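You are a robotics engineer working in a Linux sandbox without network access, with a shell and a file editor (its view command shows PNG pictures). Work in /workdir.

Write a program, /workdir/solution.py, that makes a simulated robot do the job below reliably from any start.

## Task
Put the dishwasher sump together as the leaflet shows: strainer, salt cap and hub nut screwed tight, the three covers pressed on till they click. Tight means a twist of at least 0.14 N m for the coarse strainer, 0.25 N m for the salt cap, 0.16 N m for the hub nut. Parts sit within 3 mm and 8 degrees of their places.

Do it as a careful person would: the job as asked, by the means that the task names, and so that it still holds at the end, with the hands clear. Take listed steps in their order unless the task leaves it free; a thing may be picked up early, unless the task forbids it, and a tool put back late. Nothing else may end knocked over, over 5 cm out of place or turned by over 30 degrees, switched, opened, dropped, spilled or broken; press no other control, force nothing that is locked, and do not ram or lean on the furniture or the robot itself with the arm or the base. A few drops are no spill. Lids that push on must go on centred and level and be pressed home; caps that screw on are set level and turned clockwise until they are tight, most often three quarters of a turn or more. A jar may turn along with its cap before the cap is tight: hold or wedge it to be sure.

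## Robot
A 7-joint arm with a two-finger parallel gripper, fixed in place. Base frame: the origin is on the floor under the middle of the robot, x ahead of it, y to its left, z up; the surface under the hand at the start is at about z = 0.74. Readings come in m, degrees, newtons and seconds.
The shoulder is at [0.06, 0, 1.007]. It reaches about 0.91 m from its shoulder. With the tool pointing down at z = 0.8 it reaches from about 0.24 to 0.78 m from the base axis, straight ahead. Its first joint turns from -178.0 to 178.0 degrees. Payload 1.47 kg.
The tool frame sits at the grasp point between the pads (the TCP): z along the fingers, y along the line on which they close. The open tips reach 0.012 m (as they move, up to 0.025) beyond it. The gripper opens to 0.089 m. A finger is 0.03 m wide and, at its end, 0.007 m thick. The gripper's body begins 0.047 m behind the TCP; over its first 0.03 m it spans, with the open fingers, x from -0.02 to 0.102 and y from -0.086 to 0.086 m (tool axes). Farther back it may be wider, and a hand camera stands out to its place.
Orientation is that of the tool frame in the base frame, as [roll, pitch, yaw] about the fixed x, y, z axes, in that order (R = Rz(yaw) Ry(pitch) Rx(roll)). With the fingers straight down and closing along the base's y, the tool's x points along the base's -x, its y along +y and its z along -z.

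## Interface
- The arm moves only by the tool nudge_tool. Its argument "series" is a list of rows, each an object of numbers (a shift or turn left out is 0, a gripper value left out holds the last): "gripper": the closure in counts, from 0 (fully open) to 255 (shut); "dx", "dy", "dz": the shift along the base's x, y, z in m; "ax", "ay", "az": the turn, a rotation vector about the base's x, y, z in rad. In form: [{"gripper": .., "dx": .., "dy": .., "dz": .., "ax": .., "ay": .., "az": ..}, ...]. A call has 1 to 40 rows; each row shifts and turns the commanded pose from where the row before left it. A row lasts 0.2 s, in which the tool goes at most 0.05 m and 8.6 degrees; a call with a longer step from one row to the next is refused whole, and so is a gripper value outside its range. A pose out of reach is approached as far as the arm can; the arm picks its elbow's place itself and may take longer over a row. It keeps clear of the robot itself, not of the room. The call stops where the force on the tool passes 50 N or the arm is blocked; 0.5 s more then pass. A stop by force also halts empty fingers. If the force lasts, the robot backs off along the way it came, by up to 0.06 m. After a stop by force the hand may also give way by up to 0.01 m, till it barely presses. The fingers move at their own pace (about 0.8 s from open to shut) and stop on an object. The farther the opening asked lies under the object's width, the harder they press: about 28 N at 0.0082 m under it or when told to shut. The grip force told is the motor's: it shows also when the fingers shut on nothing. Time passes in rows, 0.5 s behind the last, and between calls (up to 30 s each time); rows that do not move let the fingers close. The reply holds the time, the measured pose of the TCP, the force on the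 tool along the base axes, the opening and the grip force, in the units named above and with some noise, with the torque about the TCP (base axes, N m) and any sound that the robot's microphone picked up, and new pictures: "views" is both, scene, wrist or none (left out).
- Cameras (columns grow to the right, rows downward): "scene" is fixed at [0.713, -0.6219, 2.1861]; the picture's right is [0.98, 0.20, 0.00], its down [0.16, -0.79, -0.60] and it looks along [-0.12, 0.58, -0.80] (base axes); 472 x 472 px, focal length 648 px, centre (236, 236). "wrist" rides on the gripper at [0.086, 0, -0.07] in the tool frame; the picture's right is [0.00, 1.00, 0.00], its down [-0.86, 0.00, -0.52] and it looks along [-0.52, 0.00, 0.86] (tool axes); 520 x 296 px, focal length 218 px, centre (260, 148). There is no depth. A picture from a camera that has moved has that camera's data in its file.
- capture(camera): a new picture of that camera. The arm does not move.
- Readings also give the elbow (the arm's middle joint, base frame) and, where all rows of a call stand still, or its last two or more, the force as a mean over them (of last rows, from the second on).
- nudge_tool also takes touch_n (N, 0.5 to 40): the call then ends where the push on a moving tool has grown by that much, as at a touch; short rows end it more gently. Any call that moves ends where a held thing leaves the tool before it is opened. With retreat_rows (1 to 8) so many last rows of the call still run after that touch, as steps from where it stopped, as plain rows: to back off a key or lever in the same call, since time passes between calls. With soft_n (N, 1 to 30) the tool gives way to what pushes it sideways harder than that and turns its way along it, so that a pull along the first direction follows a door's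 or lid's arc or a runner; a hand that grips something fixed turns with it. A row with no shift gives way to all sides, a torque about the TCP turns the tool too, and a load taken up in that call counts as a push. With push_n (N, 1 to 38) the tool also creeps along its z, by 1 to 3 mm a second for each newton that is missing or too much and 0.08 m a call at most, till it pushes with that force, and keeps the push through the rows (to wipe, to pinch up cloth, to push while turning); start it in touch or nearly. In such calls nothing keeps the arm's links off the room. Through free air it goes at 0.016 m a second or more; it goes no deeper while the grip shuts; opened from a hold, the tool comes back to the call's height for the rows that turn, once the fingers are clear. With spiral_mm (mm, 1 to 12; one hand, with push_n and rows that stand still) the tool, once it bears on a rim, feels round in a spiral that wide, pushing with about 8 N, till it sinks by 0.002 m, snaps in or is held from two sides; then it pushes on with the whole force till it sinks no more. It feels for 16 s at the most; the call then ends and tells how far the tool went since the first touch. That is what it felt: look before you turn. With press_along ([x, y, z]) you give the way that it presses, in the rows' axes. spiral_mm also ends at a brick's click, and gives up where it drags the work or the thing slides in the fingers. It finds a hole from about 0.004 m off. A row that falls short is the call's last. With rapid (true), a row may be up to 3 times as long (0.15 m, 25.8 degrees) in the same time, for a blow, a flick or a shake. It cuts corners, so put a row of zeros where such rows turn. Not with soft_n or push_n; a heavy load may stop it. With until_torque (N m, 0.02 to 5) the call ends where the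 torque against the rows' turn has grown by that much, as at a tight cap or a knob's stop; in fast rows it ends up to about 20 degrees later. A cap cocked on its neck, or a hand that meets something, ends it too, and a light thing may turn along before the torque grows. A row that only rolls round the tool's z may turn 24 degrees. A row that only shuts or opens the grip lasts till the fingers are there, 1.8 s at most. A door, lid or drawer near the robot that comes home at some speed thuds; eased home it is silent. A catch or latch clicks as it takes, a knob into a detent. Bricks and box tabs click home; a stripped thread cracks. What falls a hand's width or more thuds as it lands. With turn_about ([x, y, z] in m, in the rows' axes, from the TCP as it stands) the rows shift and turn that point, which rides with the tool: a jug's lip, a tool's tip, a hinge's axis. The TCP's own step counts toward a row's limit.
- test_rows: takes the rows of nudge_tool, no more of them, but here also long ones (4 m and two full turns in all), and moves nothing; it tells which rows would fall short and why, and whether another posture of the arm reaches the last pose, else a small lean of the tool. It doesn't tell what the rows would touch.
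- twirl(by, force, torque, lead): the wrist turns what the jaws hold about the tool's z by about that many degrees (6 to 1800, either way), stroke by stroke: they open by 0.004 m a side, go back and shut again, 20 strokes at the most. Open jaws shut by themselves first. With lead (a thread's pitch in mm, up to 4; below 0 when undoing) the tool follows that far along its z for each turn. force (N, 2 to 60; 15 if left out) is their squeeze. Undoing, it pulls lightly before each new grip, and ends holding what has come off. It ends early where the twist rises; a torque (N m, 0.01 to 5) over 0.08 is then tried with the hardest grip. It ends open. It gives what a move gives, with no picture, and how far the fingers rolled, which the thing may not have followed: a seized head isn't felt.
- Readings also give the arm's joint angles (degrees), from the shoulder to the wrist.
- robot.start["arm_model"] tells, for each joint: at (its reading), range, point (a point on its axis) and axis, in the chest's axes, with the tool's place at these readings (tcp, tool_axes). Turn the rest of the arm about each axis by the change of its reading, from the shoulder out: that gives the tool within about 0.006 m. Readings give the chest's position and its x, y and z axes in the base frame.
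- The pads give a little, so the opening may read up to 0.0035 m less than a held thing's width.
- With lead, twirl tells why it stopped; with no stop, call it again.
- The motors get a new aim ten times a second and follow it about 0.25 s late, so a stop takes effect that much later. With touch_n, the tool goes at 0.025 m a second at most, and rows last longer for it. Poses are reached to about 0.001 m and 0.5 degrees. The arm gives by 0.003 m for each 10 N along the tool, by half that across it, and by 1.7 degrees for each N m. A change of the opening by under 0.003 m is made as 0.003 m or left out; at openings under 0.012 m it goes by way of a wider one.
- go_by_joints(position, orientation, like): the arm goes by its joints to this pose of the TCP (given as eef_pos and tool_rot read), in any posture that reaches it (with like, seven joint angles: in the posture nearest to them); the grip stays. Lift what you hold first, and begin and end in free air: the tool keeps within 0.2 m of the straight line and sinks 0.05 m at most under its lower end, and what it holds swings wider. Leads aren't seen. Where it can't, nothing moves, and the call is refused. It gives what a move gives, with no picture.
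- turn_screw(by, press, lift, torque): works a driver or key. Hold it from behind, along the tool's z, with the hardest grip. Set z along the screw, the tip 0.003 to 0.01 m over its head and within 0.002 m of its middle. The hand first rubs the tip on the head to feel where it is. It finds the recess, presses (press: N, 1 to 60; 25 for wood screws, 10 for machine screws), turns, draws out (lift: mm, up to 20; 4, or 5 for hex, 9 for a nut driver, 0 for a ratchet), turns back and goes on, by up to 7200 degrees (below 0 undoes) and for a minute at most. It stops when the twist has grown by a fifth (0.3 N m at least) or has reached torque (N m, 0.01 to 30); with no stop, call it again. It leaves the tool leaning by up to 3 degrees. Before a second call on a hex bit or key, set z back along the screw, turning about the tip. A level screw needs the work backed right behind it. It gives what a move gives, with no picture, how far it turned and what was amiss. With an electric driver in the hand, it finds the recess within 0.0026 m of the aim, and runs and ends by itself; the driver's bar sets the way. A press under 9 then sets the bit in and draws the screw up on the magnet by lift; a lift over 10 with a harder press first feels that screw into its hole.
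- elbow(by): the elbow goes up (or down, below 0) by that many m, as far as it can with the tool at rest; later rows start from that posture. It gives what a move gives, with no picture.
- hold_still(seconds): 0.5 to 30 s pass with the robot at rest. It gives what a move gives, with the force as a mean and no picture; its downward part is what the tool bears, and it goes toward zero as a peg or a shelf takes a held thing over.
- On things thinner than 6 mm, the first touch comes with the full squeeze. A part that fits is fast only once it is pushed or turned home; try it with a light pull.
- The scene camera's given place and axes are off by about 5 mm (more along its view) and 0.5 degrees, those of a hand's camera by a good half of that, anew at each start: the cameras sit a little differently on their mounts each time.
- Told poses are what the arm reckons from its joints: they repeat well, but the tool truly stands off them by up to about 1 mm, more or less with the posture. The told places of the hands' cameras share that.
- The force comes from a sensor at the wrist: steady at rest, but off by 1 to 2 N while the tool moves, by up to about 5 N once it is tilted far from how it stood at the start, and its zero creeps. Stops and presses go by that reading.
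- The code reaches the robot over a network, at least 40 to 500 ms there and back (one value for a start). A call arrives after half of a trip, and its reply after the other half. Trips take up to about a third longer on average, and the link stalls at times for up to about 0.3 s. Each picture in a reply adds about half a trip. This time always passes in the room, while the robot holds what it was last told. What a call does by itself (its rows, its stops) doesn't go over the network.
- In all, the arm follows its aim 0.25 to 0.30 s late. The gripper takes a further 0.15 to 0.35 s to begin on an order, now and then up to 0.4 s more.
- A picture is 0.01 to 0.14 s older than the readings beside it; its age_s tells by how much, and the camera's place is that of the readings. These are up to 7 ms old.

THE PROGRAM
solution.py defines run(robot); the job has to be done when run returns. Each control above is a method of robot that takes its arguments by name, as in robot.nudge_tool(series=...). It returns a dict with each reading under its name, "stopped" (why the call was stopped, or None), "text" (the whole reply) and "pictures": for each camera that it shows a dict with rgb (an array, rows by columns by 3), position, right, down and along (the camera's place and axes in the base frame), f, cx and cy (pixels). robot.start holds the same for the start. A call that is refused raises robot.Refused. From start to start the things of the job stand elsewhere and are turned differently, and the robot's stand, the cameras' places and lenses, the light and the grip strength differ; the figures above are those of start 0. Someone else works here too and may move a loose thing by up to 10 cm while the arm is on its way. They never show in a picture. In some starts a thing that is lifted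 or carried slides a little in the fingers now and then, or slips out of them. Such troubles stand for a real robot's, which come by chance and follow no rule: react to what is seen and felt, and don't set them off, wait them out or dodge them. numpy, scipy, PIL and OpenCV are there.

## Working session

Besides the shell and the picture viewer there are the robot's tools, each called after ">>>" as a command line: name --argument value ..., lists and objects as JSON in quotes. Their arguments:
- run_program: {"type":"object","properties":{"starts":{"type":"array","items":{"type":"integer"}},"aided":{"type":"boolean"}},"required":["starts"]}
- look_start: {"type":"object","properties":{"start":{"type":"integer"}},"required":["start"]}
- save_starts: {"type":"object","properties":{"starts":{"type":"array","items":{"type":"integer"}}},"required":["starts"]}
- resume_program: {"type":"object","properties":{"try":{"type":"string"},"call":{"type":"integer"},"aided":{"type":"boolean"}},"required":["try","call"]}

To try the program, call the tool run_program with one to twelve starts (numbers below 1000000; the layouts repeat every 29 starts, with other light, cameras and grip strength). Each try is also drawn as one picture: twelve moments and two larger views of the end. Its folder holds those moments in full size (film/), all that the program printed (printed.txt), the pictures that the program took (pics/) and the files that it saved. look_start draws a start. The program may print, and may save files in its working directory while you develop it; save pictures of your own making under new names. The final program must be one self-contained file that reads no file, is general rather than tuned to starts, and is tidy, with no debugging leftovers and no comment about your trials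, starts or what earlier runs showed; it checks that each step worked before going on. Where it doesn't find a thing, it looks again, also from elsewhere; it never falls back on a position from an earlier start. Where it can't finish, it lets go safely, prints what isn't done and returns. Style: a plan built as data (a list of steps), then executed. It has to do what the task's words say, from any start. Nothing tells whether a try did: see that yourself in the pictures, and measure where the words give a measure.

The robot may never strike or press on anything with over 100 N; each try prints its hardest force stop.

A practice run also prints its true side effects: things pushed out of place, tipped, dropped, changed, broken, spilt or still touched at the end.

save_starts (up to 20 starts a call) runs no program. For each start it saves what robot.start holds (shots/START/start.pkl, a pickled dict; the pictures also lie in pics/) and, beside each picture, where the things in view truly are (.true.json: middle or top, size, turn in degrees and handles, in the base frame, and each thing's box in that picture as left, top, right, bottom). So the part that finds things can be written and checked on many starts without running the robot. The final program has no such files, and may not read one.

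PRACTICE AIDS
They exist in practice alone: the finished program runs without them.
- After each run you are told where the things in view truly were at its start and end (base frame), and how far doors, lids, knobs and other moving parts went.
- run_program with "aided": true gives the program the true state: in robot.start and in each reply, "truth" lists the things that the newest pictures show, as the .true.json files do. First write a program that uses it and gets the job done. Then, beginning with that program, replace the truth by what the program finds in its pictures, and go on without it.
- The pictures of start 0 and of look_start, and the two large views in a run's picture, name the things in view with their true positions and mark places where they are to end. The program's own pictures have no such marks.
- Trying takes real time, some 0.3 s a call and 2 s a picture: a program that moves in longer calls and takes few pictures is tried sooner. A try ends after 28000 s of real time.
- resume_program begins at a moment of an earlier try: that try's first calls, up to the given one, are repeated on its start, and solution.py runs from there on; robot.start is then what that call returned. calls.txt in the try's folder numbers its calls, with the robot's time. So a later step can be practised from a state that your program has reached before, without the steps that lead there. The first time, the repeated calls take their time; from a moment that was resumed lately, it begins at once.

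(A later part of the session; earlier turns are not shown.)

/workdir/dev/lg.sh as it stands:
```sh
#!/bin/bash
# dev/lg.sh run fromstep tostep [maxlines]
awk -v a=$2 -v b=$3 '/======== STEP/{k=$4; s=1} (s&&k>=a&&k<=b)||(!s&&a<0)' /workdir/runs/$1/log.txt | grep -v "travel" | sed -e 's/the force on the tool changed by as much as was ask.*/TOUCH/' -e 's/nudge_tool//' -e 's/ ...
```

```bash
cd /workdir && dev/lg.sh 022_start48 0 13 400 | grep -v "push\|plan\|close look"
```

```text
[25] ======== STEP 0 pump impeller clock 48.50
[30] gripped [0.1 0.1 0.5] 18.10 16.80 27.70 [0.2 0. 0.3]
[30] gauge pump impeller 0.81 [0.5 -0.2 0.2] [-0. -0.3 -0.] 0.86 [-3.1 -0.2 2.5] [-0. -3.2 -0.6] 
[34] gauge pump impeller 0.79 [-0.4 0. 0.] [0. -0.1 0.] 0.81 [-4.7 0. 3.1] [0. -3.3 0.1] 
[34] sump now 0.62 [-0.1 -0.1 0.4]
[36] down pump impeller 0.43 [-0.1 -0.1] [0.1 -0.1 0.2]
[39] ON SEAT pump impeller 0.73 0.73 [0.2 -0.7 0.6] 2.63
[39] ======== STEP 1 flood float clock 99.70
[45] gripped [0.1 -0.4 0.4] 35.90 36.00 27.80 [-0. -0. 0.4]
[45] gauge flood float 0.78 [0. -0.1 0.2] [-0. 0.8 0.] 0.79 [-0.7 -0.1 0.9] [-0. 0.7 0.1] 
[47] {} -> [381.5 605.1 881.] F [-0.08, -0.48, 0.85] Tz 0.00 w 0.00 22.10 [] row 5: the held thing left the tool; the commanded pose is 
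[47] SETBACK flood float the arm stopped on its way (stopped in row 5: the held thing left the tool; the commanded pose is now the measured one)
[54] seen flood float 0.85 [377.5 605.2 740.] 0.00
[59] gripped [0.2 -0.1 -0.4] 35.70 36.00 28.10 [0.2 -0.1 0.6]
[59] gauge flood float 0.76 [0.2 -0.1 0.2] [-0. 0.7 0.] 0.78 [-0.4 -0.1 0.8] [-0. 0.6 0.] 
[63] gauge flood float 0.67 [-0.6 -0.3 -0.] [0. 0.2 -0.] 0.75 [-2.3 -0.3 1.4] [-0. -2.7 -0.] 
[63] sump now 0.59 [-0.4 -0.5 0.3]
[65] {'touch_n': 4} -> [563.1 323.3 835.2] F [-0.3, -0.1, 0.3] Tz 0.00 w 35.70 28.00 [] row 8: TOUCH
[65] down flood float 24.62 [0.5 -0.1] [-0.3 -0.1 0.3]
[67] down flood float 1.02 [-1.2 -0.7] [0.1 -0.1 0.5]
[70] ON SEAT flood float 0.80 0.80 [-0.7 0.4 0.4] 1.54
[70] ======== STEP 2 valve ball clock 163.80
[76] gripped [-0.1 -0.5 0.] 19.90 20.00 27.70 [-0.1 -0.4 0.5]
[76] gauge valve ball 0.91 [0.2 -0. 0.] [-0. 0. 0.] 0.91 [1.4 -0. 0.4] [-0. 10. 0.] 
[80] gauge valve ball 0.72 [-0.6 -0.1 0.] [0. -0. 0.] 0.80 [-7.6 -0.2 3.1] [0. -20. 0.] 
[80] sump now 0.49 [-0.2 -0.4 0.4]
[82] down valve ball 3.22 [0.1 -0.3] [-0. -0.2 0.4]
[85] ON SEAT valve ball 0.93 0.93 [-0.1 0.1 1.] 0.00
[85] ======== STEP 3 pump cover clock 194.70
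[90] gripped [-0.3 -0. 0.2] 56.50 57.00 27.10 [-0. -0.1 0.4]
[90] gauge pump cover 0.82 [0.6 0.2 0.] [-0. 1.7 0.1] 0.64 [2.5 0.2 -1.4] [-0.3 -20.9 -1.4] 
[94] gauge pump cover 0.74 [-0.1 -0.2 0.1] [0. 0.1 -0.] 0.75 [-0.4 -0.3 0.3] [0. -0. -0.1] 
[94] sump now 0.62 [-0.4 -0.1 0.4]
[96] {'touch_n': 4} -> [405.2 316.5 810.9] F [0.0, -0.4, 1.4] Tz 0.00 w 56.50 27.40 [] row 16: TOUCH
[96] down pump cover 1.52 [0.5 0.4] [0. -0.4 1.4]
[101] {} -> [404.5 316.3 809.1] F [-3.84, -3.84, 20.1] Tz -0.02 w 56.50 27.50 ['heard: snap'] 
[105] ON SEAT pump cover 0.89 0.83 [-0.4 0.3 -0.9] 2.30
[105] ======== STEP 4 float dome clock 230.40
[111] gripped [-0.2 -0.1 -0.1] 52.50 53.00 27.70 [0.1 -0.2 0.6]
[111] gauge float dome 0.68 [-0.3 -0. 0.3] [-0. -0.7 -0.] 0.73 [-7.6 -0. 4.3] [0.1 -5.9 1.2] 
[115] gauge float dome 0.59 [-1.6 -0.2 0.1] [-0. -0.5 -0.] 0.76 [-2.8 -0.4 4.2] [-0. 1.2 0.1] SLID
[118] gauge float dome 0.77 [0.2 -0.3 0.] [-0. -0.1 0.] 0.68 [-5.8 0. 3.2] [0. -4.8 0.4] 
[118] sump now 0.44 [-0.3 -0.8 0.3]
[120] {'touch_n': 4} -> [561.6 321.6 823.3] F [-0.4, -0.4, 0.5] Tz 0.01 w 52.50 27.60 [] row 20: TOUCH
[120] down float dome 0.71 [-0.6 -0.7] [-0.4 -0.4 0.5]
[123] {} -> [560.3 321.4 817.8] F [-2.33, -1.94, 4.89] Tz 0.03 w 52.50 27.40 ['heard: snap'] 
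[127] ON SEAT float dome 0.77 0.43 [-0. -0.5 -3.4] 0.53
[127] ======== STEP 5 valve cap clock 269.20
[133] gripped [-0.4 0.2 -0.4] 35.70 36.00 27.20 [-0. -0.1 0.2]
[133] gauge valve cap 0.68 [0.5 0.1 0.2] [-0. 1.8 0.] 0.74 [-11.9 -0. 8.9] [0. -3.4 0.5] 
[137] gauge valve cap 0.70 [-0.2 -0.2 0.1] [-0. 0.3 0.1] 0.74 [-1.1 -0.2 0.8] [-0. 0.1 0.2] 
[137] sump now 0.37 [0.1 0.2 -0.]
[139] {'touch_n': 4} -> [425.5 470.4 809.2] F [-0.1, -0.6, 1.3] Tz 0.01 w 35.70 27.70 [] row 15: TOUCH
[139] down valve cap 0.96 [0.5 0.7] [-0.1 -0.6 1.3]
[142] {} -> [425.5 469.5 807.6] F [-3.01, -4.09, 10.26] Tz -0.01 w 35.70 27.70 ['heard: snap'] 
[146] ON SEAT valve cap 0.91 0.91 [-0. 0.3 -1.2] 2.62
[146] ======== STEP 6 salt cap seal clock 301.90
[152] gripped [0. 0.3 0.5] 56.10 56.00 28.00 [0.1 0. 0.5]
[153] {'touch_n': 20} -> [537.9 122.4 793.4] F [1.6, -0.6, 1.7] Tz 0.01 w 10.70 3.10 [] row 3: the held thing left the tool; the commanded pose is 
[154] SETBACK salt cap seal it did not come up
[161] seen salt cap seal 0.67 [528.9 133.5 761.5] 10.89
[166] {} -> [526.1 138.4 789.5] F [-0.96, 0.12, 3.24] Tz -0.02 w 10.10 15.30 ['stops so far: 1, the hardest at 50 N'] row 3: the force on the tool passed its limit at 50 N (the 
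[166] gripped [-2.2 -3.2 7.4] 10.10 56.00 15.30 [-1. 0.1 3.2]
[167] {'touch_n': 20} -> [526.7 137.2 804.1] F [-0.22, 0.05, 0.1] Tz 0.01 w 9.70 27.90 ['stops so far: 1, the hardest at 50 N'] 
[168] {} -> [526.6 137.2 939.1] F [-0.37, -0.3, 0.66] Tz 0.01 w 9.70 27.70 ['stops so far: 1, the hardest at 50 N'] 
[169] go_by_joints {} -> [163.5 536.3 940.] F [0.0, -0.3, 0.3] Tz 0.00 w 9.70 28.00 ['stops so far: 1, the hardest at 50 N'] 
[170] {} -> [162.6 537.2 807.8] F [-0.06, 0.19, 0.17] Tz 0.02 w 9.70 28.40 ['stops so far: 1, the hardest at 50 N'] 
[171] {'touch_n': 4} -> [162.7 537.5 782.8] F [0.2, 0.1, 0.7] Tz 0.01 w 9.70 28.10 ['stops so far: 1, the hardest at 50 N'] row 16: TOUCH
[172] {} -> [162.9 536.6 782.7] F [0.02, -0.01, 0.47] Tz 0.02 w 69.50 0.00 ['stops so far: 1, the hardest at 50 N'] 
[173] {} -> [162.8 536.6 813.3] F [-0.06, -0.19, 0.39] Tz 0.00 w 69.50 0.00 ['stops so far: 1, the hardest at 50 N'] 
[174] {} -> [162.3 536.7 838.2] F [-0.11, -0.34, 0.79] Tz 0.00 w 88.40 0.00 ['stops so far: 1, the hardest at 50 N'] 
[175] {} -> [163. 536.5 850.8] F [-0.09, -0.14, 0.51] Tz 0.01 w 88.40 0.10 ['stops so far: 1, the hardest at 50 N'] 
[176] go_by_joints {} -> [82.8 515.2 934.6] F [-0.1, -0.2, 0.3] Tz -0.01 w 88.40 0.10 ['stops so far: 1, the hardest at 50 N'] 
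[177] {} -> [82.7 515.5 934.5] F [-0.03, -0.06, 0.45] Tz 0.00 w 3.60 0.00 ['stops so far: 1, the hardest at 50 N'] 
[178] go_by_joints {} -> [228.3 487.8 934.6] F [-0.3, 0.2, 0.6] Tz -0.04 w 3.20 0.00 ['stops so far: 1, the hardest at 50 N'] 
[179] {} -> [229.5 487. 934.3] F [-0.18, 0.08, 0.56] Tz -0.05 w 3.20 0.00 ['stops so far: 1, the hardest at 50 N'] 
[179] seen salt cap seal 0.84 [141.2 544.1 751.9] 0.00
[180] go_by_joints {} -> [118.1 546.8 864.4] F [0.2, 0.0, 0.2] Tz 0.01 w 3.60 0.10 ['stops so far: 1, the hardest at 50 N'] 
[181] {} -> [117.8 547. 807.2] F [0.01, 0.08, 0.35] Tz 0.01 w 88.80 0.00 ['stops so far: 1, the hardest at 50 N'] 
[182] {} -> [118.4 547.7 807.3] F [-0.01, -0.14, 0.52] Tz -0.01 w 23.10 0.00 ['stops so far: 1, the hardest at 50 N'] 
[183] {'touch_n': 4} -> [118.5 548. 777.1] F [-0.28, -0.63, 2.45] Tz 0.01 w 23.10 0.10 ['stops so far: 1, the hardest at 50 N'] 
[184] {} -> [118.3 548.1 777.] F [-0.46, -0.17, 3.0] Tz 0.00 w 10.10 28.10 ['stops so far: 1, the hardest at 50 N'] 
[184] gripped [-0.3 -0.1 -0.8] 10.10 9.50 28.10 [-0.5 -0.2 3.]
[185] {'touch_n': 10} -> [118.1 547.6 792.5] F [0.13, -0.13, 0.41] Tz 0.00 w 10.10 27.70 ['stops so far: 1, the hardest at 50 N'] 
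[186] {} -> [118.5 547.7 895.8] F [-0.06, -0.41, 0.9] Tz 0.01 w 10.10 27.60 ['stops so far: 1, the hardest at 50 N'] 
[187] go_by_joints {} -> [463.5 267.3 895.4] F [-0.2, -0.1, 0.6] Tz 0.01 w 10.10 27.50 ['stops so far: 1, the hardest at 50 N'] 
[188] {} -> [464. 266.4 834.] F [0.03, -0.11, 0.15] Tz 0.01 w 10.10 27.80 ['stops so far: 1, the hardest at 50 N'] 
[188] sump now 0.67 [-0.8 0.6 -0.3]
[189] {} -> [464.1 266.4 822.] F [0.0, -0.01, 0.57] Tz 0.01 w 10.10 28.50 ['stops so far: 1, the hardest at 50 N'] 
[190] {'touch_n': 4} -> [464.2 266.5 819.3] F [0.0, -0.1, 0.8] Tz 0.01 w 10.10 27.70 ['stops so far: 1, the hardest at 50 N'] row 5: TOUCH
[190] down salt cap seal 16.28 [-0. 0.5] [0. -0.1 0.8]
[191] {} -> [464.2 266.6 819.3] F [-0.04, -0.08, 0.74] Tz 0.00 w 23.10 0.00 ['stops so far: 1, the hardest at 50 N'] 
[192] {} -> [464.1 266.5 848.9] F [-0.17, -0.28, 0.57] Tz 0.00 w 23.10 0.10 ['stops so far: 1, the hardest at 50 N'] 
[193] {} -> [464.4 266.4 874.7] F [-0.03, -0.22, 0.65] Tz 0.00 w 88.40 0.20 ['stops so far: 1, the hardest at 50 N'] 
[194] go_by_joints {} -> [477.4 247. 850.1] F [-0.5, -0.3, 0.7] Tz 0.00 w 88.40 0.10 ['stops so far: 1, the hardest at 50 N'] 
[195] {} -> [477.5 247.2 833.7] F [0.01, -0.04, 0.35] Tz 0.01 w 45.10 0.10 ['stops so far: 1, the hardest at 50 N'] 
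[196] {'touch_n': 4} -> [477.9 246.6 816.9] F [0.0, -0.3, 1.1] Tz 0.01 w 45.10 0.40 ['stops so far: 1, the hardest at 50 N'] row 11: TOUCH
[197] {} -> [477.8 246.7 816.4] F [-1.05, -1.83, 3.93] Tz 0.01 w 45.60 1.10 ['stops so far: 1, the hardest at 50 N'] 
[198] {} -> [477.7 246.5 815.6] F [-2.07, -1.61, 7.4] Tz 0.01 w 45.60 1.60 ['stops so far: 1, the hardest at 50 N'] 
[199] {} -> [476.4 246.2 809.5] F [0.12, -0.02, 0.39] Tz 0.01 w 45.10 0.10 ['stops so far: 1, the hardest at 50 N'] 
[200] {} -> [476.3 246.1 807.6] F [0.11, 0.0, 0.45] Tz 0.01 w 45.10 0.10 ['stops so far: 1, the hardest at 50 N'] 
[201] {} -> [476.6 246.3 805.4] F [-0.65, -0.18, 2.8] Tz -0.01 w 45.10 0.00 ['stops so far: 1, the hardest at 50 N'] 
[202] {} -> [476.4 246.8 805.4] F [0.32, -0.41, 1.14] Tz 0.02 w 45.10 0.90 ['stops so far: 1, the hardest at 50 N'] 
[203] {} -> [476.6 247.1 836.] F [-0.1, -0.22, 0.4] Tz -0.01 w 45.10 0.10 ['stops so far: 1, the hardest at 50 N'] 
[204] {} -> [475.8 247.1 860.1] F [-0.25, -0.18, 0.64] Tz -0.01 w 88.80 0.00 ['stops so far: 1, the hardest at 50 N'] 
[204] ON SEAT salt cap seal 0.60 0.60 [-0.5 -0. 2.4] 5.46
[204] ======== STEP 7 mesh filter clock 407.90
[205] go_by_joints {} -> [223.3 452.3 850.] F [0.3, -0.2, 0.1] Tz 0.01 w 88.80 0.10 ['stops so far: 1, the hardest at 50 N'] 
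[206] {} -> [224.6 452. 830.] F [0.18, 0.0, 0.23] Tz 0.01 w 88.80 0.00 ['stops so far: 1, the hardest at 50 N'] 
[207] {} -> [224.6 452. 830.1] F [-0.01, -0.24, 0.41] Tz 0.01 w 64.00 0.00 ['stops so far: 1, the hardest at 50 N'] 
[208] {'touch_n': 4} -> [224.7 452.2 791.5] F [0.07, 0.02, 0.48] Tz 0.02 w 63.60 0.00 ['stops so far: 1, the hardest at 50 N'] 
[209] {} -> [224.8 452.3 791.8] F [0.06, -0.1, 0.62] Tz 0.01 w 49.10 27.70 ['stops so far: 1, the hardest at 50 N'] 
[209] gripped [-0.1 -0.4 0.2] 49.10 50.00 27.70 [0.1 -0.1 0.6]
[209] gauge mesh filter 0.58 [0.1 -0. 0.3] [0. -0.5 0.1] 0.76 [-1. 0.1 2.6] [-0. 0.3 0.] SLID
[210] {'touch_n': 10} -> [224.6 452. 807.6] F [0.08, -0.27, -0.01] Tz 0.01 w 49.10 27.60 ['stops so far: 1, the hardest at 50 N'] 
[211] {} -> [225. 452.1 880.5] F [-0.33, -0.41, 0.28] Tz -0.01 w 49.10 27.60 ['stops so far: 1, the hardest at 50 N'] 
[212] go_by_joints {} -> [342.5 396.7 879.7] F [-0.3, -0.5, -0.2] Tz 0.01 w 49.10 27.50 ['stops so far: 1, the hardest at 50 N'] 
[213] {} -> [343.3 396. 849.2] F [0.19, -0.16, -0.44] Tz 0.02 w 49.10 27.50 ['stops so far: 1, the hardest at 50 N'] 
[213] gauge mesh filter 0.73 [0.4 -0.1 -0.2] [0. 0.3 -0.1] 0.73 [0.7 -0.1 -0.4] [0. 0.6 -0.3] 
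[213] sump now 0.67 [0.1 0.4 -0.3]
[214] {} -> [344.2 396.7 836.8] F [0.08, -0.09, 0.15] Tz 0.00 w 49.10 27.30 ['stops so far: 1, the hardest at 50 N'] 
[215] {'touch_n': 4} -> [343.7 396.7 830.8] F [-0.4, -0.8, 0.2] Tz 0.01 w 49.10 27.50 ['stops so far: 1, the hardest at 50 N'] row 5: TOUCH
[215] down mesh filter 10.41 [0.2 0.9] [-0.4 -0.8 0.2]
[217] {'touch_n': 4} -> [343.4 395.8 820.9] F [-0.09, -0.06, -0.12] Tz 0.01 w 49.10 28.10 ['stops so far: 1, the hardest at 50 N'] 
[217] down mesh filter 0.50 [0. 0.3] [-0.1 -0.1 -0.1]
[218] {} -> [343.4 395.8 820.9] F [-0.09, -0.05, 0.28] Tz 0.00 w 63.20 0.20 ['stops so far: 1, the hardest at 50 N'] 
[219] {} -> [343.4 395.7 851.7] F [0.05, -0.25, 0.34] Tz 0.00 w 63.20 0.00 ['stops so far: 1, the hardest at 50 N'] 
[220] {} -> [343.3 395.8 876.4] F [-0.2, -0.22, 0.76] Tz 0.00 w 88.40 0.10 ['stops so far: 1, the hardest at 50 N'] 
[220] ON SEAT mesh filter 0.66 0.66 [-0.2 -0.6 -2.4] 0.49
[220] ======== STEP 8 salt cap clock 438.60
[221] go_by_joints {} -> [303.9 219.5 849.7] F [0.1, -0.8, 0.3] Tz -0.01 w 88.40 0.10 ['stops so far: 1, the hardest at 50 N'] 
[222] {} -> [303.4 219.9 801.7] F [0.06, 0.21, 0.14] Tz 0.02 w 88.40 0.10 ['stops so far: 1, the hardest at 50 N'] 
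[223] {} -> [304.2 221.4 801.7] F [-0.1, -0.21, 0.49] Tz 0.01 w 69.30 0.00 ['stops so far: 1, the hardest at 50 N'] 
[224] {'touch_n': 4} -> [304. 221.2 766.6] F [0.01, 0.09, 0.62] Tz 0.01 w 69.30 0.10 ['stops so far: 1, the hardest at 50 N'] 
[225] {} -> [304. 221.2 766.7] F [0.0, 0.04, 0.78] Tz 0.00 w 55.60 27.50 ['stops so far: 1, the hardest at 50 N'] 
[225] gripped [-0. -0.3 0.1] 55.60 56.00 27.50 [0. 0. 0.8]
[225] gauge salt cap 0.73 [-0.4 -0.3 0.1] [-0. -1. -0.] 0.68 [-5.1 0. 4.5] [-0.6 -24. -2.5] 
[226] {'touch_n': 10} -> [303.9 221.2 782.3] F [-0.23, -0.22, 0.35] Tz -0.01 w 55.60 27.90 ['stops so far: 1, the hardest at 50 N'] 
[227] {} -> [304. 221.1 865.2] F [-0.65, -0.39, 0.82] Tz -0.01 w 55.60 28.00 ['stops so far: 1, the hardest at 50 N'] 
[228] go_by_joints {} -> [478.5 246.7 865.1] F [0.0, 0.1, 0.3] Tz 0.00 w 55.20 26.50 ['stops so far: 1, the hardest at 50 N'] 
[229] {} -> [477.9 246.9 836.3] F [0.2, 0.1, -0.13] Tz 0.01 w 55.20 26.30 ['stops so far: 1, the hardest at 50 N'] 
[229] gauge salt cap 0.70 [0.5 0.2 0.3] [-0. 0.3 -0.] 0.58 [-4.4 0.1 4.9] [0.1 -23.4 0.7] 
[229] sump now 0.73 [-0.1 0.5 -0.8]
[230] {} -> [477.9 247.1 823.5] F [-0.41, -0.07, 0.39] Tz 0.00 w 55.20 26.70 ['stops so far: 1, the hardest at 50 N'] 
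[231] {'touch_n': 4} -> [477.2 246.8 816.4] F [-0.1, -0.1, 0.8] Tz 0.03 w 55.20 25.90 ['stops so far: 1, the hardest at 50 N'] row 6: TOUCH
[231] down salt cap 11.17 [-0.4 0.3] [-0.1 -0.1 0.8]
[232] twirl {'by': 720, 'force': 20, 'torque': 0.5, 'lead': 2} -> [475.9 245.7 810.8] F [-0.07, -0.54, -0.38] Tz 0.01 w 68.50 0.00 ['stops so far: 1, the hardest at 50 N', 'fingers rolled: 6
[232] twirled 5.56 [-0.1 -0.5 -0.4]
[233] twirl {'by': 720, 'force': 20, 'torque': 0.5, 'lead': 2} -> [475. 244.2 809.8] F [-0.45, -0.59, 0.45] Tz 0.00 w 69.30 0.10 ['stops so far: 1, the hardest at 50 N', 'fingers rolled: 262
[233] twirled 4.56 [-0.5 -0.6 0.5]
[234] {} -> [475. 244.2 809.8] F [-0.34, -0.28, 0.41] Tz 0.00 w 69.30 0.10 ['stops so far: 1, the hardest at 50 N'] 
[235] {} -> [475. 243.5 839.6] F [-0.24, -0.25, 0.45] Tz 0.00 w 69.30 0.00 ['stops so far: 1, the hardest at 50 N'] 
[236] {} -> [474.9 242.7 865.1] F [-0.33, -0.36, 0.74] Tz 0.00 w 88.00 0.00 ['stops so far: 1, the hardest at 50 N'] 
[236] ON SEAT salt cap 0.86 0.86 [0.2 -2.9 3.8] 0.31
[236] ======== STEP 9 coarse strainer clock 561.50
[237] {} -> [475.1 242.8 924.6] F [-0.43, -0.33, 0.66] Tz 0.00 w 88.00 0.10 ['stops so far: 1, the hardest at 50 N'] 
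[238] go_by_joints {} -> [15.3 586. 924.8] F [-0.2, -0.2, 0.8] Tz 0.01 w 88.00 0.10 ['stops so far: 1, the hardest at 50 N'] 
[239] {} -> [16.6 585.5 839.3] F [-0.16, 0.28, 0.18] Tz 0.01 w 88.00 0.00 ['stops so far: 1, the hardest at 50 N'] 
[240] {} -> [16.5 585.5 839.4] F [-0.08, -0.1, 0.64] Tz 0.01 w 47.30 0.10 ['stops so far: 1, the hardest at 50 N'] 
[241] {'touch_n': 4} -> [16.6 585.1 809.4] F [-0.06, -0.34, 0.35] Tz 0.02 w 47.30 0.10 ['stops so far: 1, the hardest at 50 N'] 
[242] {} -> [16.7 585.1 809.6] F [0.0, -0.35, 0.55] Tz 0.02 w 31.90 27.50 ['stops so far: 1, the hardest at 50 N'] 
< truncated lines 162-199 >
....2] F [-0.28, 0.02, 0.4] Tz 0.02 w 51.70 0.00 ['stops so far: 1, the hardest at 50 N'] 
[267] {} -> [473.1 376.7 915.3] F [-0.01, -0.22, 0.47] Tz 0.01 w 51.70 0.00 ['stops so far: 1, the hardest at 50 N'] 
[268] {} -> [473.4 376.7 940.] F [-0.32, -0.23, 0.6] Tz 0.01 w 88.80 0.10 ['stops so far: 1, the hardest at 50 N'] 
[268] ON SEAT bearing ring 0.73 0.70 [0.5 0.2 68.2] 2.85
[269] go_by_joints {} -> [395.2 407.9 935.3] F [0.0, 0.0, 0.8] Tz -0.03 w 88.40 0.00 ['stops so far: 1, the hardest at 50 N'] 
[270] {} -> [395.5 408.4 935.9] F [-0.06, -0.05, 0.43] Tz -0.02 w 4.00 0.10 ['stops so far: 1, the hardest at 50 N'] 
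[271] go_by_joints {} -> [495.3 299.2 935.8] F [0.1, 0.0, 0.3] Tz -0.01 w 4.00 0.00 ['stops so far: 1, the hardest at 50 N'] 
[272] {} -> [495.7 297.9 936.] F [0.01, 0.21, 0.43] Tz -0.03 w 4.00 0.10 ['stops so far: 1, the hardest at 50 N'] 
[272] ON SEAT bearing ring 0.65 0.51 [0.6 -1.1 64.1] 0.48
[272] ======== STEP 11 spray arm clock 675.00
[273] go_by_joints {} -> [810.7 62.7 865.7] F [-0.1, 0.0, 0.7] Tz -0.03 w 4.00 0.10 ['stops so far: 1, the hardest at 50 N'] 
[274] {} -> [810.2 63.1 809.6] F [0.03, -0.17, 0.23] Tz -0.02 w 88.80 0.00 ['stops so far: 1, the hardest at 50 N'] 
[275] {} -> [810.4 63. 865.] F [-0.27, 0.06, 0.6] Tz -0.03 w 88.80 0.00 ['stops so far: 1, the hardest at 50 N'] 
[276] go_by_joints {} -> [771.3 159.1 934.8] F [0.0, -0.4, 0.3] Tz 0.00 w 88.40 0.00 ['stops so far: 1, the hardest at 50 N'] 
[277] {} -> [771.3 159.6 934.7] F [-0.18, -0.03, 0.38] Tz -0.03 w 3.60 0.00 ['stops so far: 1, the hardest at 50 N'] 
[278] go_by_joints {} -> [788.6 4.8 934.9] F [0.1, -1.9, -0.1] Tz 0.08 w 3.60 0.00 ['stops so far: 1, the hardest at 50 N'] 
[279] {} -> [788.6 8.5 934.1] F [-0.35, 0.12, 0.4] Tz 0.00 w 3.60 0.10 ['stops so far: 1, the hardest at 50 N'] 
[279] seen spray arm 0.56 [818.2 87.7 746.6] 16.71
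[280] go_by_joints {} -> [812.4 49.7 879.7] F [0.1, -0.1, 0.5] Tz -0.01 w 3.60 0.00 ['stops so far: 1, the hardest at 50 N'] 
[281] {} -> [811.8 49.4 805.7] F [0.17, -0.09, 0.06] Tz -0.03 w 88.80 0.00 ['stops so far: 1, the hardest at 50 N'] 
[282] {} -> [813.5 50.7 807.4] F [-0.13, 0.0, 0.32] Tz -0.05 w 88.80 0.10 ['stops so far: 1, the hardest at 50 N'] 
[283] {'touch_n': 4} -> [822.5 77.6 780.5] F [0.0, -0.01, 0.51] Tz -0.01 w 88.80 0.10 ['stops so far: 1, the hardest at 50 N'] 
[284] {} -> [822.5 77.5 780.6] F [-0.05, -0.09, 0.6] Tz -0.04 w 44.70 27.50 ['stops so far: 1, the hardest at 50 N'] 
[284] gripped [0.2 0.1 0.3] 44.70 44.00 27.50 [-0.1 -0.1 0.6]
[284] gauge spray arm 0.30 [-0.5 -0.4 -0.] [-0. 0.2 0.1] 0.33 [-2.1 -0.2 13.6] [-0.1 21.9 0.5] 
[285] {'touch_n': 10} -> [822.8 78.1 796.5] F [-0.07, 0.12, -0.27] Tz -0.06 w 44.70 27.50 ['stops so far: 1, the hardest at 50 N'] 
[286] {} -> [812.5 76.6 955.1] F [-0.27, 0.13, 0.08] Tz -0.06 w 44.70 27.30 ['stops so far: 1, the hardest at 50 N'] 
[287] go_by_joints {} -> [476.8 373.9 955.1] F [-0.3, 0.7, -0.4] Tz 0.04 w 44.70 27.00 ['stops so far: 1, the hardest at 50 N'] 
[288] {} -> [477.7 373.1 931.9] F [0.09, -0.12, -0.53] Tz -0.01 w 44.70 27.70 ['stops so far: 1, the hardest at 50 N'] 
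[288] gauge spray arm 0.30 [0.2 -0.1 0.] [-0. 0. -0.4] 0.40 [2.3 0.2 2.3] [0.1 17.1 -0.5] 
[288] sump now 0.74 [-1.4 0.1 0.3]
[289] {} -> [477.2 372.8 920.6] F [-0.01, -0.18, -0.27] Tz -0.02 w 44.70 27.70 ['stops so far: 1, the hardest at 50 N'] 
[290] {'touch_n': 4} -> [476.6 372. 915.2] F [-0.7, -1.2, -0.5] Tz 0.03 w 44.70 27.60 ['stops so far: 1, the hardest at 50 N'] row 5: TOUCH
[290] down spray arm 103.28 [-1.8 -1.2] [-0.7 -1.2 -0.5]
[292] {'touch_n': 4} -> [475.5 370.9 888.8] F [0.6, 0.5, 0.7] Tz 0.03 w 44.70 26.40 ['stops so far: 1, the hardest at 50 N'] row 3: TOUCH
[292] down spray arm 76.93 [-3.2 -2.4] [0.6 0.5 0.7]
[292] SETBACK spray arm it does not go onto its seat
[293] {'touch_n': 10} -> [475.3 371.2 908.3] F [0.01, -0.24, -0.22] Tz -0.03 w 44.70 27.00 ['stops so far: 1, the hardest at 50 N'] 
[294] {} -> [475.6 370.6 954.5] F [-0.16, -0.05, -0.09] Tz 0.01 w 44.70 27.40 ['stops so far: 1, the hardest at 50 N'] 
[295] go_by_joints {} -> [478.2 373.3 955.2] F [0.0, -0.1, -0.8] Tz -0.01 w 44.70 26.70 ['stops so far: 1, the hardest at 50 N'] 
[296] {} -> [477.9 373. 932.] F [0.29, -0.08, -0.58] Tz 0.04 w 44.70 26.70 ['stops so far: 1, the hardest at 50 N'] 
[296] gauge spray arm 0.31 [0.4 0.1 0.] [0. -0.6 0.5] 0.38 [3.5 0. 1.1] [-0. 15.1 0.] 
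[296] sump now 0.70 [-1.4 0. 0.2]
[297] {} -> [477.1 372.6 920.3] F [-0.05, -0.11, -0.5] Tz 0.00 w 44.70 26.70 ['stops so far: 1, the hardest at 50 N'] 
[298] {'touch_n': 4} -> [477. 372.5 915.1] F [-0.1, -0.4, -0.1] Tz 0.01 w 44.70 26.90 ['stops so far: 1, the hardest at 50 N'] row 5: TOUCH
[298] down spray arm 103.55 [-1.8 0.] [-0.1 -0.4 -0.1]
[300] {'touch_n': 4} -> [476.1 370.8 885.3] F [0.2, 0.3, 0.9] Tz -0.01 w 44.30 26.80 ['stops so far: 1, the hardest at 50 N'] row 3: TOUCH
[300] down spray arm 73.82 [-3.2 -1.7] [0.2 0.3 0.9]
[301] {} -> [476. 370.8 885.3] F [-0.03, -0.02, 0.57] Tz -0.01 w 57.50 0.10 ['stops so far: 1, the hardest at 50 N'] 
[302] {} -> [490.9 355.4 906.7] F [-0.09, -0.25, 0.46] Tz -0.02 w 57.50 0.10 ['stops so far: 1, the hardest at 50 N'] 
[303] {} -> [503.5 342.2 923.5] F [-0.1, -0.47, 0.56] Tz -0.02 w 88.40 0.10 ['stops so far: 1, the hardest at 50 N'] 
[303] ON SEAT spray arm 0.68 0.65 [-0.1 -1.3 69.5] 1.66
[303] ======== STEP 12 thrust washer clock 737.20
[304] {} -> [503.5 342.3 939.9] F [0.0, -0.18, 0.52] Tz 0.00 w 88.40 0.00 ['stops so far: 1, the hardest at 50 N'] 
[305] go_by_joints {} -> [663.7 130.2 940.] F [-0.2, -0.3, -0.2] Tz -0.01 w 88.40 0.10 ['stops so far: 1, the hardest at 50 N'] 
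[306] {} -> [663.3 130.5 812.6] F [0.46, -0.04, -0.18] Tz 0.01 w 88.40 0.00 ['stops so far: 1, the hardest at 50 N'] 
[307] {} -> [667.2 130.1 813.2] F [-0.06, -0.09, 0.42] Tz 0.01 w 43.70 0.10 ['stops so far: 1, the hardest at 50 N'] 
[308] {'touch_n': 4} -> [666.9 130. 782.1] F [0.09, -0.14, 0.19] Tz 0.00 w 43.70 0.10 ['stops so far: 1, the hardest at 50 N'] 
[309] {} -> [667. 129.7 782.3] F [0.33, -0.52, 0.47] Tz 0.01 w 29.60 28.30 ['stops so far: 1, the hardest at 50 N'] 
[309] gripped [0.1 -0.1 -0.9] 29.60 30.00 28.30 [0.3 -0.5 0.5]
[309] gauge thrust washer 0.57 [0.8 -0.3 0.1] [-0. -0.2 0.] 0.59 [-10.1 -0. 11.3] [0. -10.4 0.1] 
[310] {'touch_n': 10} -> [666.9 129.8 797.8] F [0.16, -0.17, 0.21] Tz 0.01 w 29.60 27.80 ['stops so far: 1, the hardest at 50 N'] 
[311] {} -> [667.1 130. 940.9] F [-0.36, -0.35, 0.64] Tz 0.01 w 29.60 27.30 ['stops so far: 1, the hardest at 50 N'] 
[312] go_by_joints {} -> [471.7 378. 939.7] F [0.3, 0.3, 0.1] Tz 0.01 w 29.20 28.00 ['stops so far: 1, the hardest at 50 N'] 
[313] {} -> [472.1 377.4 919.3] F [0.18, -0.03, -0.04] Tz 0.02 w 29.20 28.10 ['stops so far: 1, the hardest at 50 N'] 
[313] gauge thrust washer 0.57 [-0.4 -0. -0.] [-0. 0.2 -0.] 0.60 [-9.4 -0.1 9.8] [0. -8.1 0.1] 
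[313] sump now 0.54 [0.1 -1. -0.4]
[314] {} -> [472.6 376.5 907.2] F [0.0, -0.36, 0.19] Tz 0.01 w 29.20 27.40 ['stops so far: 1, the hardest at 50 N'] 
[315] {'touch_n': 4} -> [472.6 376.5 893.6] F [0.12, -0.29, 0.45] Tz 0.01 w 29.20 28.10 ['stops so far: 1, the hardest at 50 N'] 
[315] down thrust washer 94.16 [-0.2 -1.1] [0.1 -0.3 0.5]
[316] {} -> [472.6 376.5 893.7] F [0.12, -0.37, 0.54] Tz 0.01 w 43.70 0.10 ['stops so far: 1, the hardest at 50 N'] 
[317] {} -> [472.8 376.4 924.1] F [0.17, -0.2, 0.39] Tz 0.00 w 43.70 0.00 ['stops so far: 1, the hardest at 50 N'] 
[318] {} -> [472.9 376.4 948.8] F [-0.05, -0.21, 0.4] Tz 0.00 w 88.00 0.10 ['stops so far: 1, the hardest at 50 N'] 
[318] ON SEAT thrust washer 0.57 0.57 [0.6 0.9 92.] 2.64
[319] go_by_joints {} -> [394.7 408.3 959.5] F [0.2, -0.5, 0.2] Tz 0.01 w 88.00 0.10 ['stops so far: 1, the hardest at 50 N'] 
[320] {} -> [395. 408.4 959.5] F [0.09, -0.22, 0.29] Tz 0.00 w 4.80 0.20 ['stops so far: 1, the hardest at 50 N'] 
[321] go_by_joints {} -> [495.6 298.5 959.3] F [0.1, 0.3, 0.2] Tz -0.03 w 4.80 0.10 ['stops so far: 1, the hardest at 50 N'] 
[322] {} -> [496.1 297.5 959.2] F [0.14, 0.12, 0.26] Tz -0.03 w 4.80 0.10 ['stops so far: 1, the hardest at 50 N'] 
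[322] ON SEAT thrust washer 0.73 0.73 [0.4 -1.4 86.6] 2.50
[322] ======== STEP 13 hub nut clock 789.20
[323] go_by_joints {} -> [672.6 238.4 865.] F [0.1, -0.4, 0.2] Tz 0.01 w 4.80 0.00 ['stops so far: 1, the hardest at 50 N'] 
[324] {} -> [672.6 238.6 811.3] F [0.38, -0.19, 0.05] Tz 0.01 w 88.80 0.10 ['stops so far: 1, the hardest at 50 N'] 
[325] {} -> [674.6 239.2 811.4] F [0.31, -0.3, 0.38] Tz 0.01 w 50.00 0.00 ['stops so far: 1, the hardest at 50 N'] 
[326] {'touch_n': 4} -> [674.6 239.4 780.2] F [0.25, -0.15, 0.38] Tz 0.00 w 50.00 0.10 ['stops so far: 1, the hardest at 50 N'] 
[327] {} -> [674.6 239.4 780.3] F [0.21, -0.17, 0.51] Tz 0.01 w 35.30 28.00 ['stops so far: 1, the hardest at 50 N'] 
[327] gripped [-0.2 0.2 0.1] 35.30 36.00 28.00 [0.2 -0.2 0.5]
[327] gauge hub nut 0.52 [-0.2 -0.1 0.1] [0. 1.2 -0.1] 0.71 [-4. -0.2 3.6] [-0. -3.6 -0.4] SLID
[328] {'touch_n': 10} -> [674.5 239.4 796.6] F [0.03, -0.11, 0.19] Tz 0.01 w 35.30 27.40 ['stops so far: 1, the hardest at 50 N'] 
[329] {} -> [674.4 239.2 940.4] F [-0.37, -0.16, 0.66] Tz 0.01 w 35.30 27.70 ['stops so far: 1, the hardest at 50 N'] 
[330] go_by_joints {} -> [474.4 379.4 940.6] F [0.1, -0.3, 0.5] Tz 0.01 w 35.30 27.50 ['stops so far: 1, the hardest at 50 N'] 
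[331] {} -> [474.9 379.3 929.9] F [0.1, 0.1, 0.16] Tz 0.00 w 35.30 27.70 ['stops so far: 1, the hardest at 50 N'] 
[331] gauge hub nut 0.74 [1. -0.2 0.] [0. 0.2 0.1] 0.68 [-1.7 -0.2 2.1] [-0. 3.5 0.1] 
[331] sump now 0.56 [0.5 -1. -0.4]
[332] {} -> [474.4 376.9 918.] F [0.23, 0.15, 0.14] Tz 0.02 w 35.30 27.10 ['stops so far: 1, the hardest at 50 N'] 
[333] {'touch_n': 4} -> [474.7 377.1 911.1] F [0.0, -0.1, 1.0] Tz 0.01 w 35.30 27.80 ['stops so far: 1, the hardest at 50 N'] row 6: TOUCH
[333] down hub nut 100.88 [0.6 -1.5] [0. -0.1 1.]
[334] {} -> [474.7 377.1 911.1] F [0.05, -0.05, 0.53] Tz 0.01 w 49.60 0.10 ['heard: thud', 'stops so far: 1, the hardest at 50 N'] 
[335] {} -> [472.9 376.2 941.5] F [-0.16, 0.0, 0.25] Tz 0.00 w 49.60 0.00 ['stops so far: 1, the hardest at 50 N'] 
[336] {} -> [472. 375.1 966.1] F [-0.23, -0.13, 0.62] Tz 0.00 w 88.80 0.00 ['stops so far: 1, the hardest at 50 N'] 
[337] go_by_joints {} -> [473.9 376.5 939.2] F [0.5, -0.1, 0.7] Tz 0.02 w 88.80 0.00 ['stops so far: 1, the hardest at 50 N'] 
[338] {} -> [473.2 376.9 938.9] F [-0.01, -0.2, 0.36] Tz 0.01 w 88.80 0.00 ['stops so far: 1, the hardest at 50 N'] 
[339] go_by_joints {} -> [395.8 406.7 934.2] F [0.1, 0.0, 0.5] Tz -0.01 w 88.80 0.00 ['stops so far: 1, the hardest at 50 N'] 
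[340] {} -> [395.8 406.8 934.2] F [0.08, -0.01, 0.58] Tz -0.01 w 4.80 0.00 ['stops so far: 1, the hardest at 50 N'] 
[341] go_by_joints {} -> [496. 297.2 934.] F [-0.1, 0.2, 0.6] Tz -0.03 w 4.80 0.10 ['stops so far: 1, the hardest at 50 N'] 
[342] {} -> [497.2 296.5 934.] F [-0.12, 0.01, 0.51] Tz -0.03 w 4.80 0.00 ['stops so far: 1, the hardest at 50 N'] 
[342] seen hub nut 0.85 [516.5 511.3 739.9] 0.00
[342] SETBACK hub nut it cannot be taken from above
[343] {} -> [497.2 296.7 934.] F [-0.18, 0.02, 0.51] Tz -0.03 w 18.90 0.10 ['stops so far: 1, the hardest at 50 N'] 
[344] {} -> [484. 287.9 960.] F [-0.17, -0.41, 0.23] Tz 0.00 w 18.90 0.00 ['stops so far: 1, the hardest at 50 N'] 
[345] {} -> [473.1 280.6 981.5] F [-0.29, -0.16, 0.52] Tz -0.04 w 88.80 0.00 ['stops so far: 1, the hardest at 50 N'] 
[346] go_by_joints {} -> [508.5 495.3 865.] F [0.0, 0.0, 0.4] Tz -0.01 w 88.80 0.00 ['stops so far: 1, the hardest at 50 N'] 
[347] {} -> [507.9 495.6 802.1] F [0.26, 0.15, 0.16] Tz -0.02 w 88.80 0.00 ['stops so far: 1, the hardest at 50 N'] 
[348] {} -> [508.1 495.4 800.9] F [0.22, 0.05, 0.33] Tz 0.01 w 50.00 0.00 ['stops so far: 1, the hardest at 50 N'] 
[349] {'touch_n': 4} -> [512. 503. 771.2] F [0.14, -0.2, 0.57] Tz 0.00 w 50.00 0.10 ['stops so far: 1, the hardest at 50 N'] 
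[350] {} -> [512. 503.1 771.4] F [0.06, -0.3, 0.67] Tz 0.01 w 35.90 27.80 ['stops so far: 1, the hardest at 50 N'] 
[350] gripped [-0.7 -0. -0.2] 35.90 36.00 27.80 [0.1 -0.3 0.7]
[350] gauge hub nut 0.81 [0.2 -0.3 -0.1] [0. -0.1 0.2] 0.76 [-10.1 0. 5.4] [-0.2 -13.4 -1.7] 
[351] {'touch_n': 10} -> [511.4 502.9 787.4] F [0.06, -0.05, 0.17] Tz 0.00 w 35.90 27.50 ['stops so far: 1, the hardest at 50 N'] 
[352] {} -> [511.8 503. 941.] F [-0.05, -0.17, 0.41] Tz -0.02 w 35.90 28.30 ['stops so far: 1, the hardest at 50 N'] 
[353] go_by_joints {} -> [465.8 372.6 940.2] F [-0.1, 0.0, 0.5] Tz -0.02 w 35.90 27.60 ['stops so far: 1, the hardest at 50 N'] 
[354] {} -> [466.3 371.6 929.8] F [0.03, 0.14, 0.14] Tz 0.00 w 35.90 27.70 ['stops so far: 1, the hardest at 50 N'] 
[354] gauge hub nut 0.86 [0.4 -0.1 0.2] [-0. 0.5 -0.6] 0.79 [1.6 -0.1 -3.8] [-0. -14.8 -0.1] 
[354] sump now 0.57 [-0.4 -0.7 -0.3]
[355] {} -> [466.1 370.5 916.7] F [0.29, 0.05, 0.17] Tz 0.00 w 35.90 27.50 ['stops so far: 1, the hardest at 50 N'] 
[356] {'touch_n': 4} -> [466.4 370.7 913.5] F [0.0, 0.1, 1.1] Tz -0.01 w 35.90 28.10 ['stops so far: 1, the hardest at 50 N'] row 5: TOUCH
[356] down hub nut 103.98 [0.2 -0.6] [0. 0.1 1.1]
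[357] {} -> [466.4 370.7 913.5] F [0.17, 0.14, 0.5] Tz -0.01 w 50.00 0.00 ['stops so far: 1, the hardest at 50 N'] 
[358] {} -> [460.8 365.6 942.5] F [-0.04, -0.1, 0.24] Tz -0.02 w 50.00 0.10 ['stops so far: 1, the hardest at 50 N'] 
[359] {} -> [456. 360.7 966.2] F [-0.16, -0.36, 0.64] Tz 0.01 w 88.80 0.00 ['stops so far: 1, the hardest at 50 N'] 
[360] go_by_joints {} -> [473.9 377.9 942.8] F [0.3, -0.2, -0.1] Tz 0.00 w 88.80 0.10 ['stops so far: 1, the hardest at 50 N'] 
[361] {} -> [473.6 377.5 942.6] F [0.03, -0.16, 0.33] Tz 0.01 w 88.80 0.00 ['stops so far: 1, the hardest at 50 N'] 
[362] {} -> [472.6 376.8 942.3] F [0.13, -0.17, 0.41] Tz 0.00 w 50.00 0.10 ['stops so far: 1, the hardest at 50 N'] 
[363] {'touch_n': 4} -> [472.2 377. 905.1] F [0.24, 0.04, 0.42] Tz 0.01 w 50.00 0.10 ['stops so far: 1, the hardest at 50 N'] 
[364] {} -> [472.3 377. 905.4] F [0.21, 0.06, 0.5] Tz 0.02 w 35.70 28.10 ['stops so far: 1, the hardest at 50 N'] 
[364] gripped [-0.3 0.1 0.8] 35.70 36.00 28.10 [0.2 0.1 0.5]
[364] gauge hub nut 0.85 [-0. -0.3 -0.1] [-0. 0.1 0.] 0.62 [-10.1 -0.1 16.2] [0.2 -23.3 1.1] 
[365] twirl {'by': 720, 'force': 20, 'torque': 0.32, 'lead': 2} -> [472.1 376.4 905.9] F [0.27, -0.05, 0.41] Tz 0.00 w 53.60 0.10 ['stops so far: 1, the hardest at 50 N', 'fingers rolled: 72
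[365] twirled 103.80 [0.3 -0.1 0.4]
[366] twirl {'by': 720, 'force': 20, 'torque': 0.32, 'lead': 2} -> [472.6 376.4 906.2] F [-0.16, -0.16, 0.57] Tz 0.02 w 53.60 0.00 ['stops so far: 1, the hardest at 50 N', 'fingers rolled: 7
[366] twirled 104.10 [-0.2 -0.2 0.6]
[367] twirl {'by': 720, 'force': 20, 'torque': 0.32, 'lead': 2} -> [472.4 375.7 906.3] F [0.17, -0.04, 0.38] Tz 0.01 w 53.60 0.00 ['stops so far: 1, the hardest at 50 N', 'fingers rolled: 72
```

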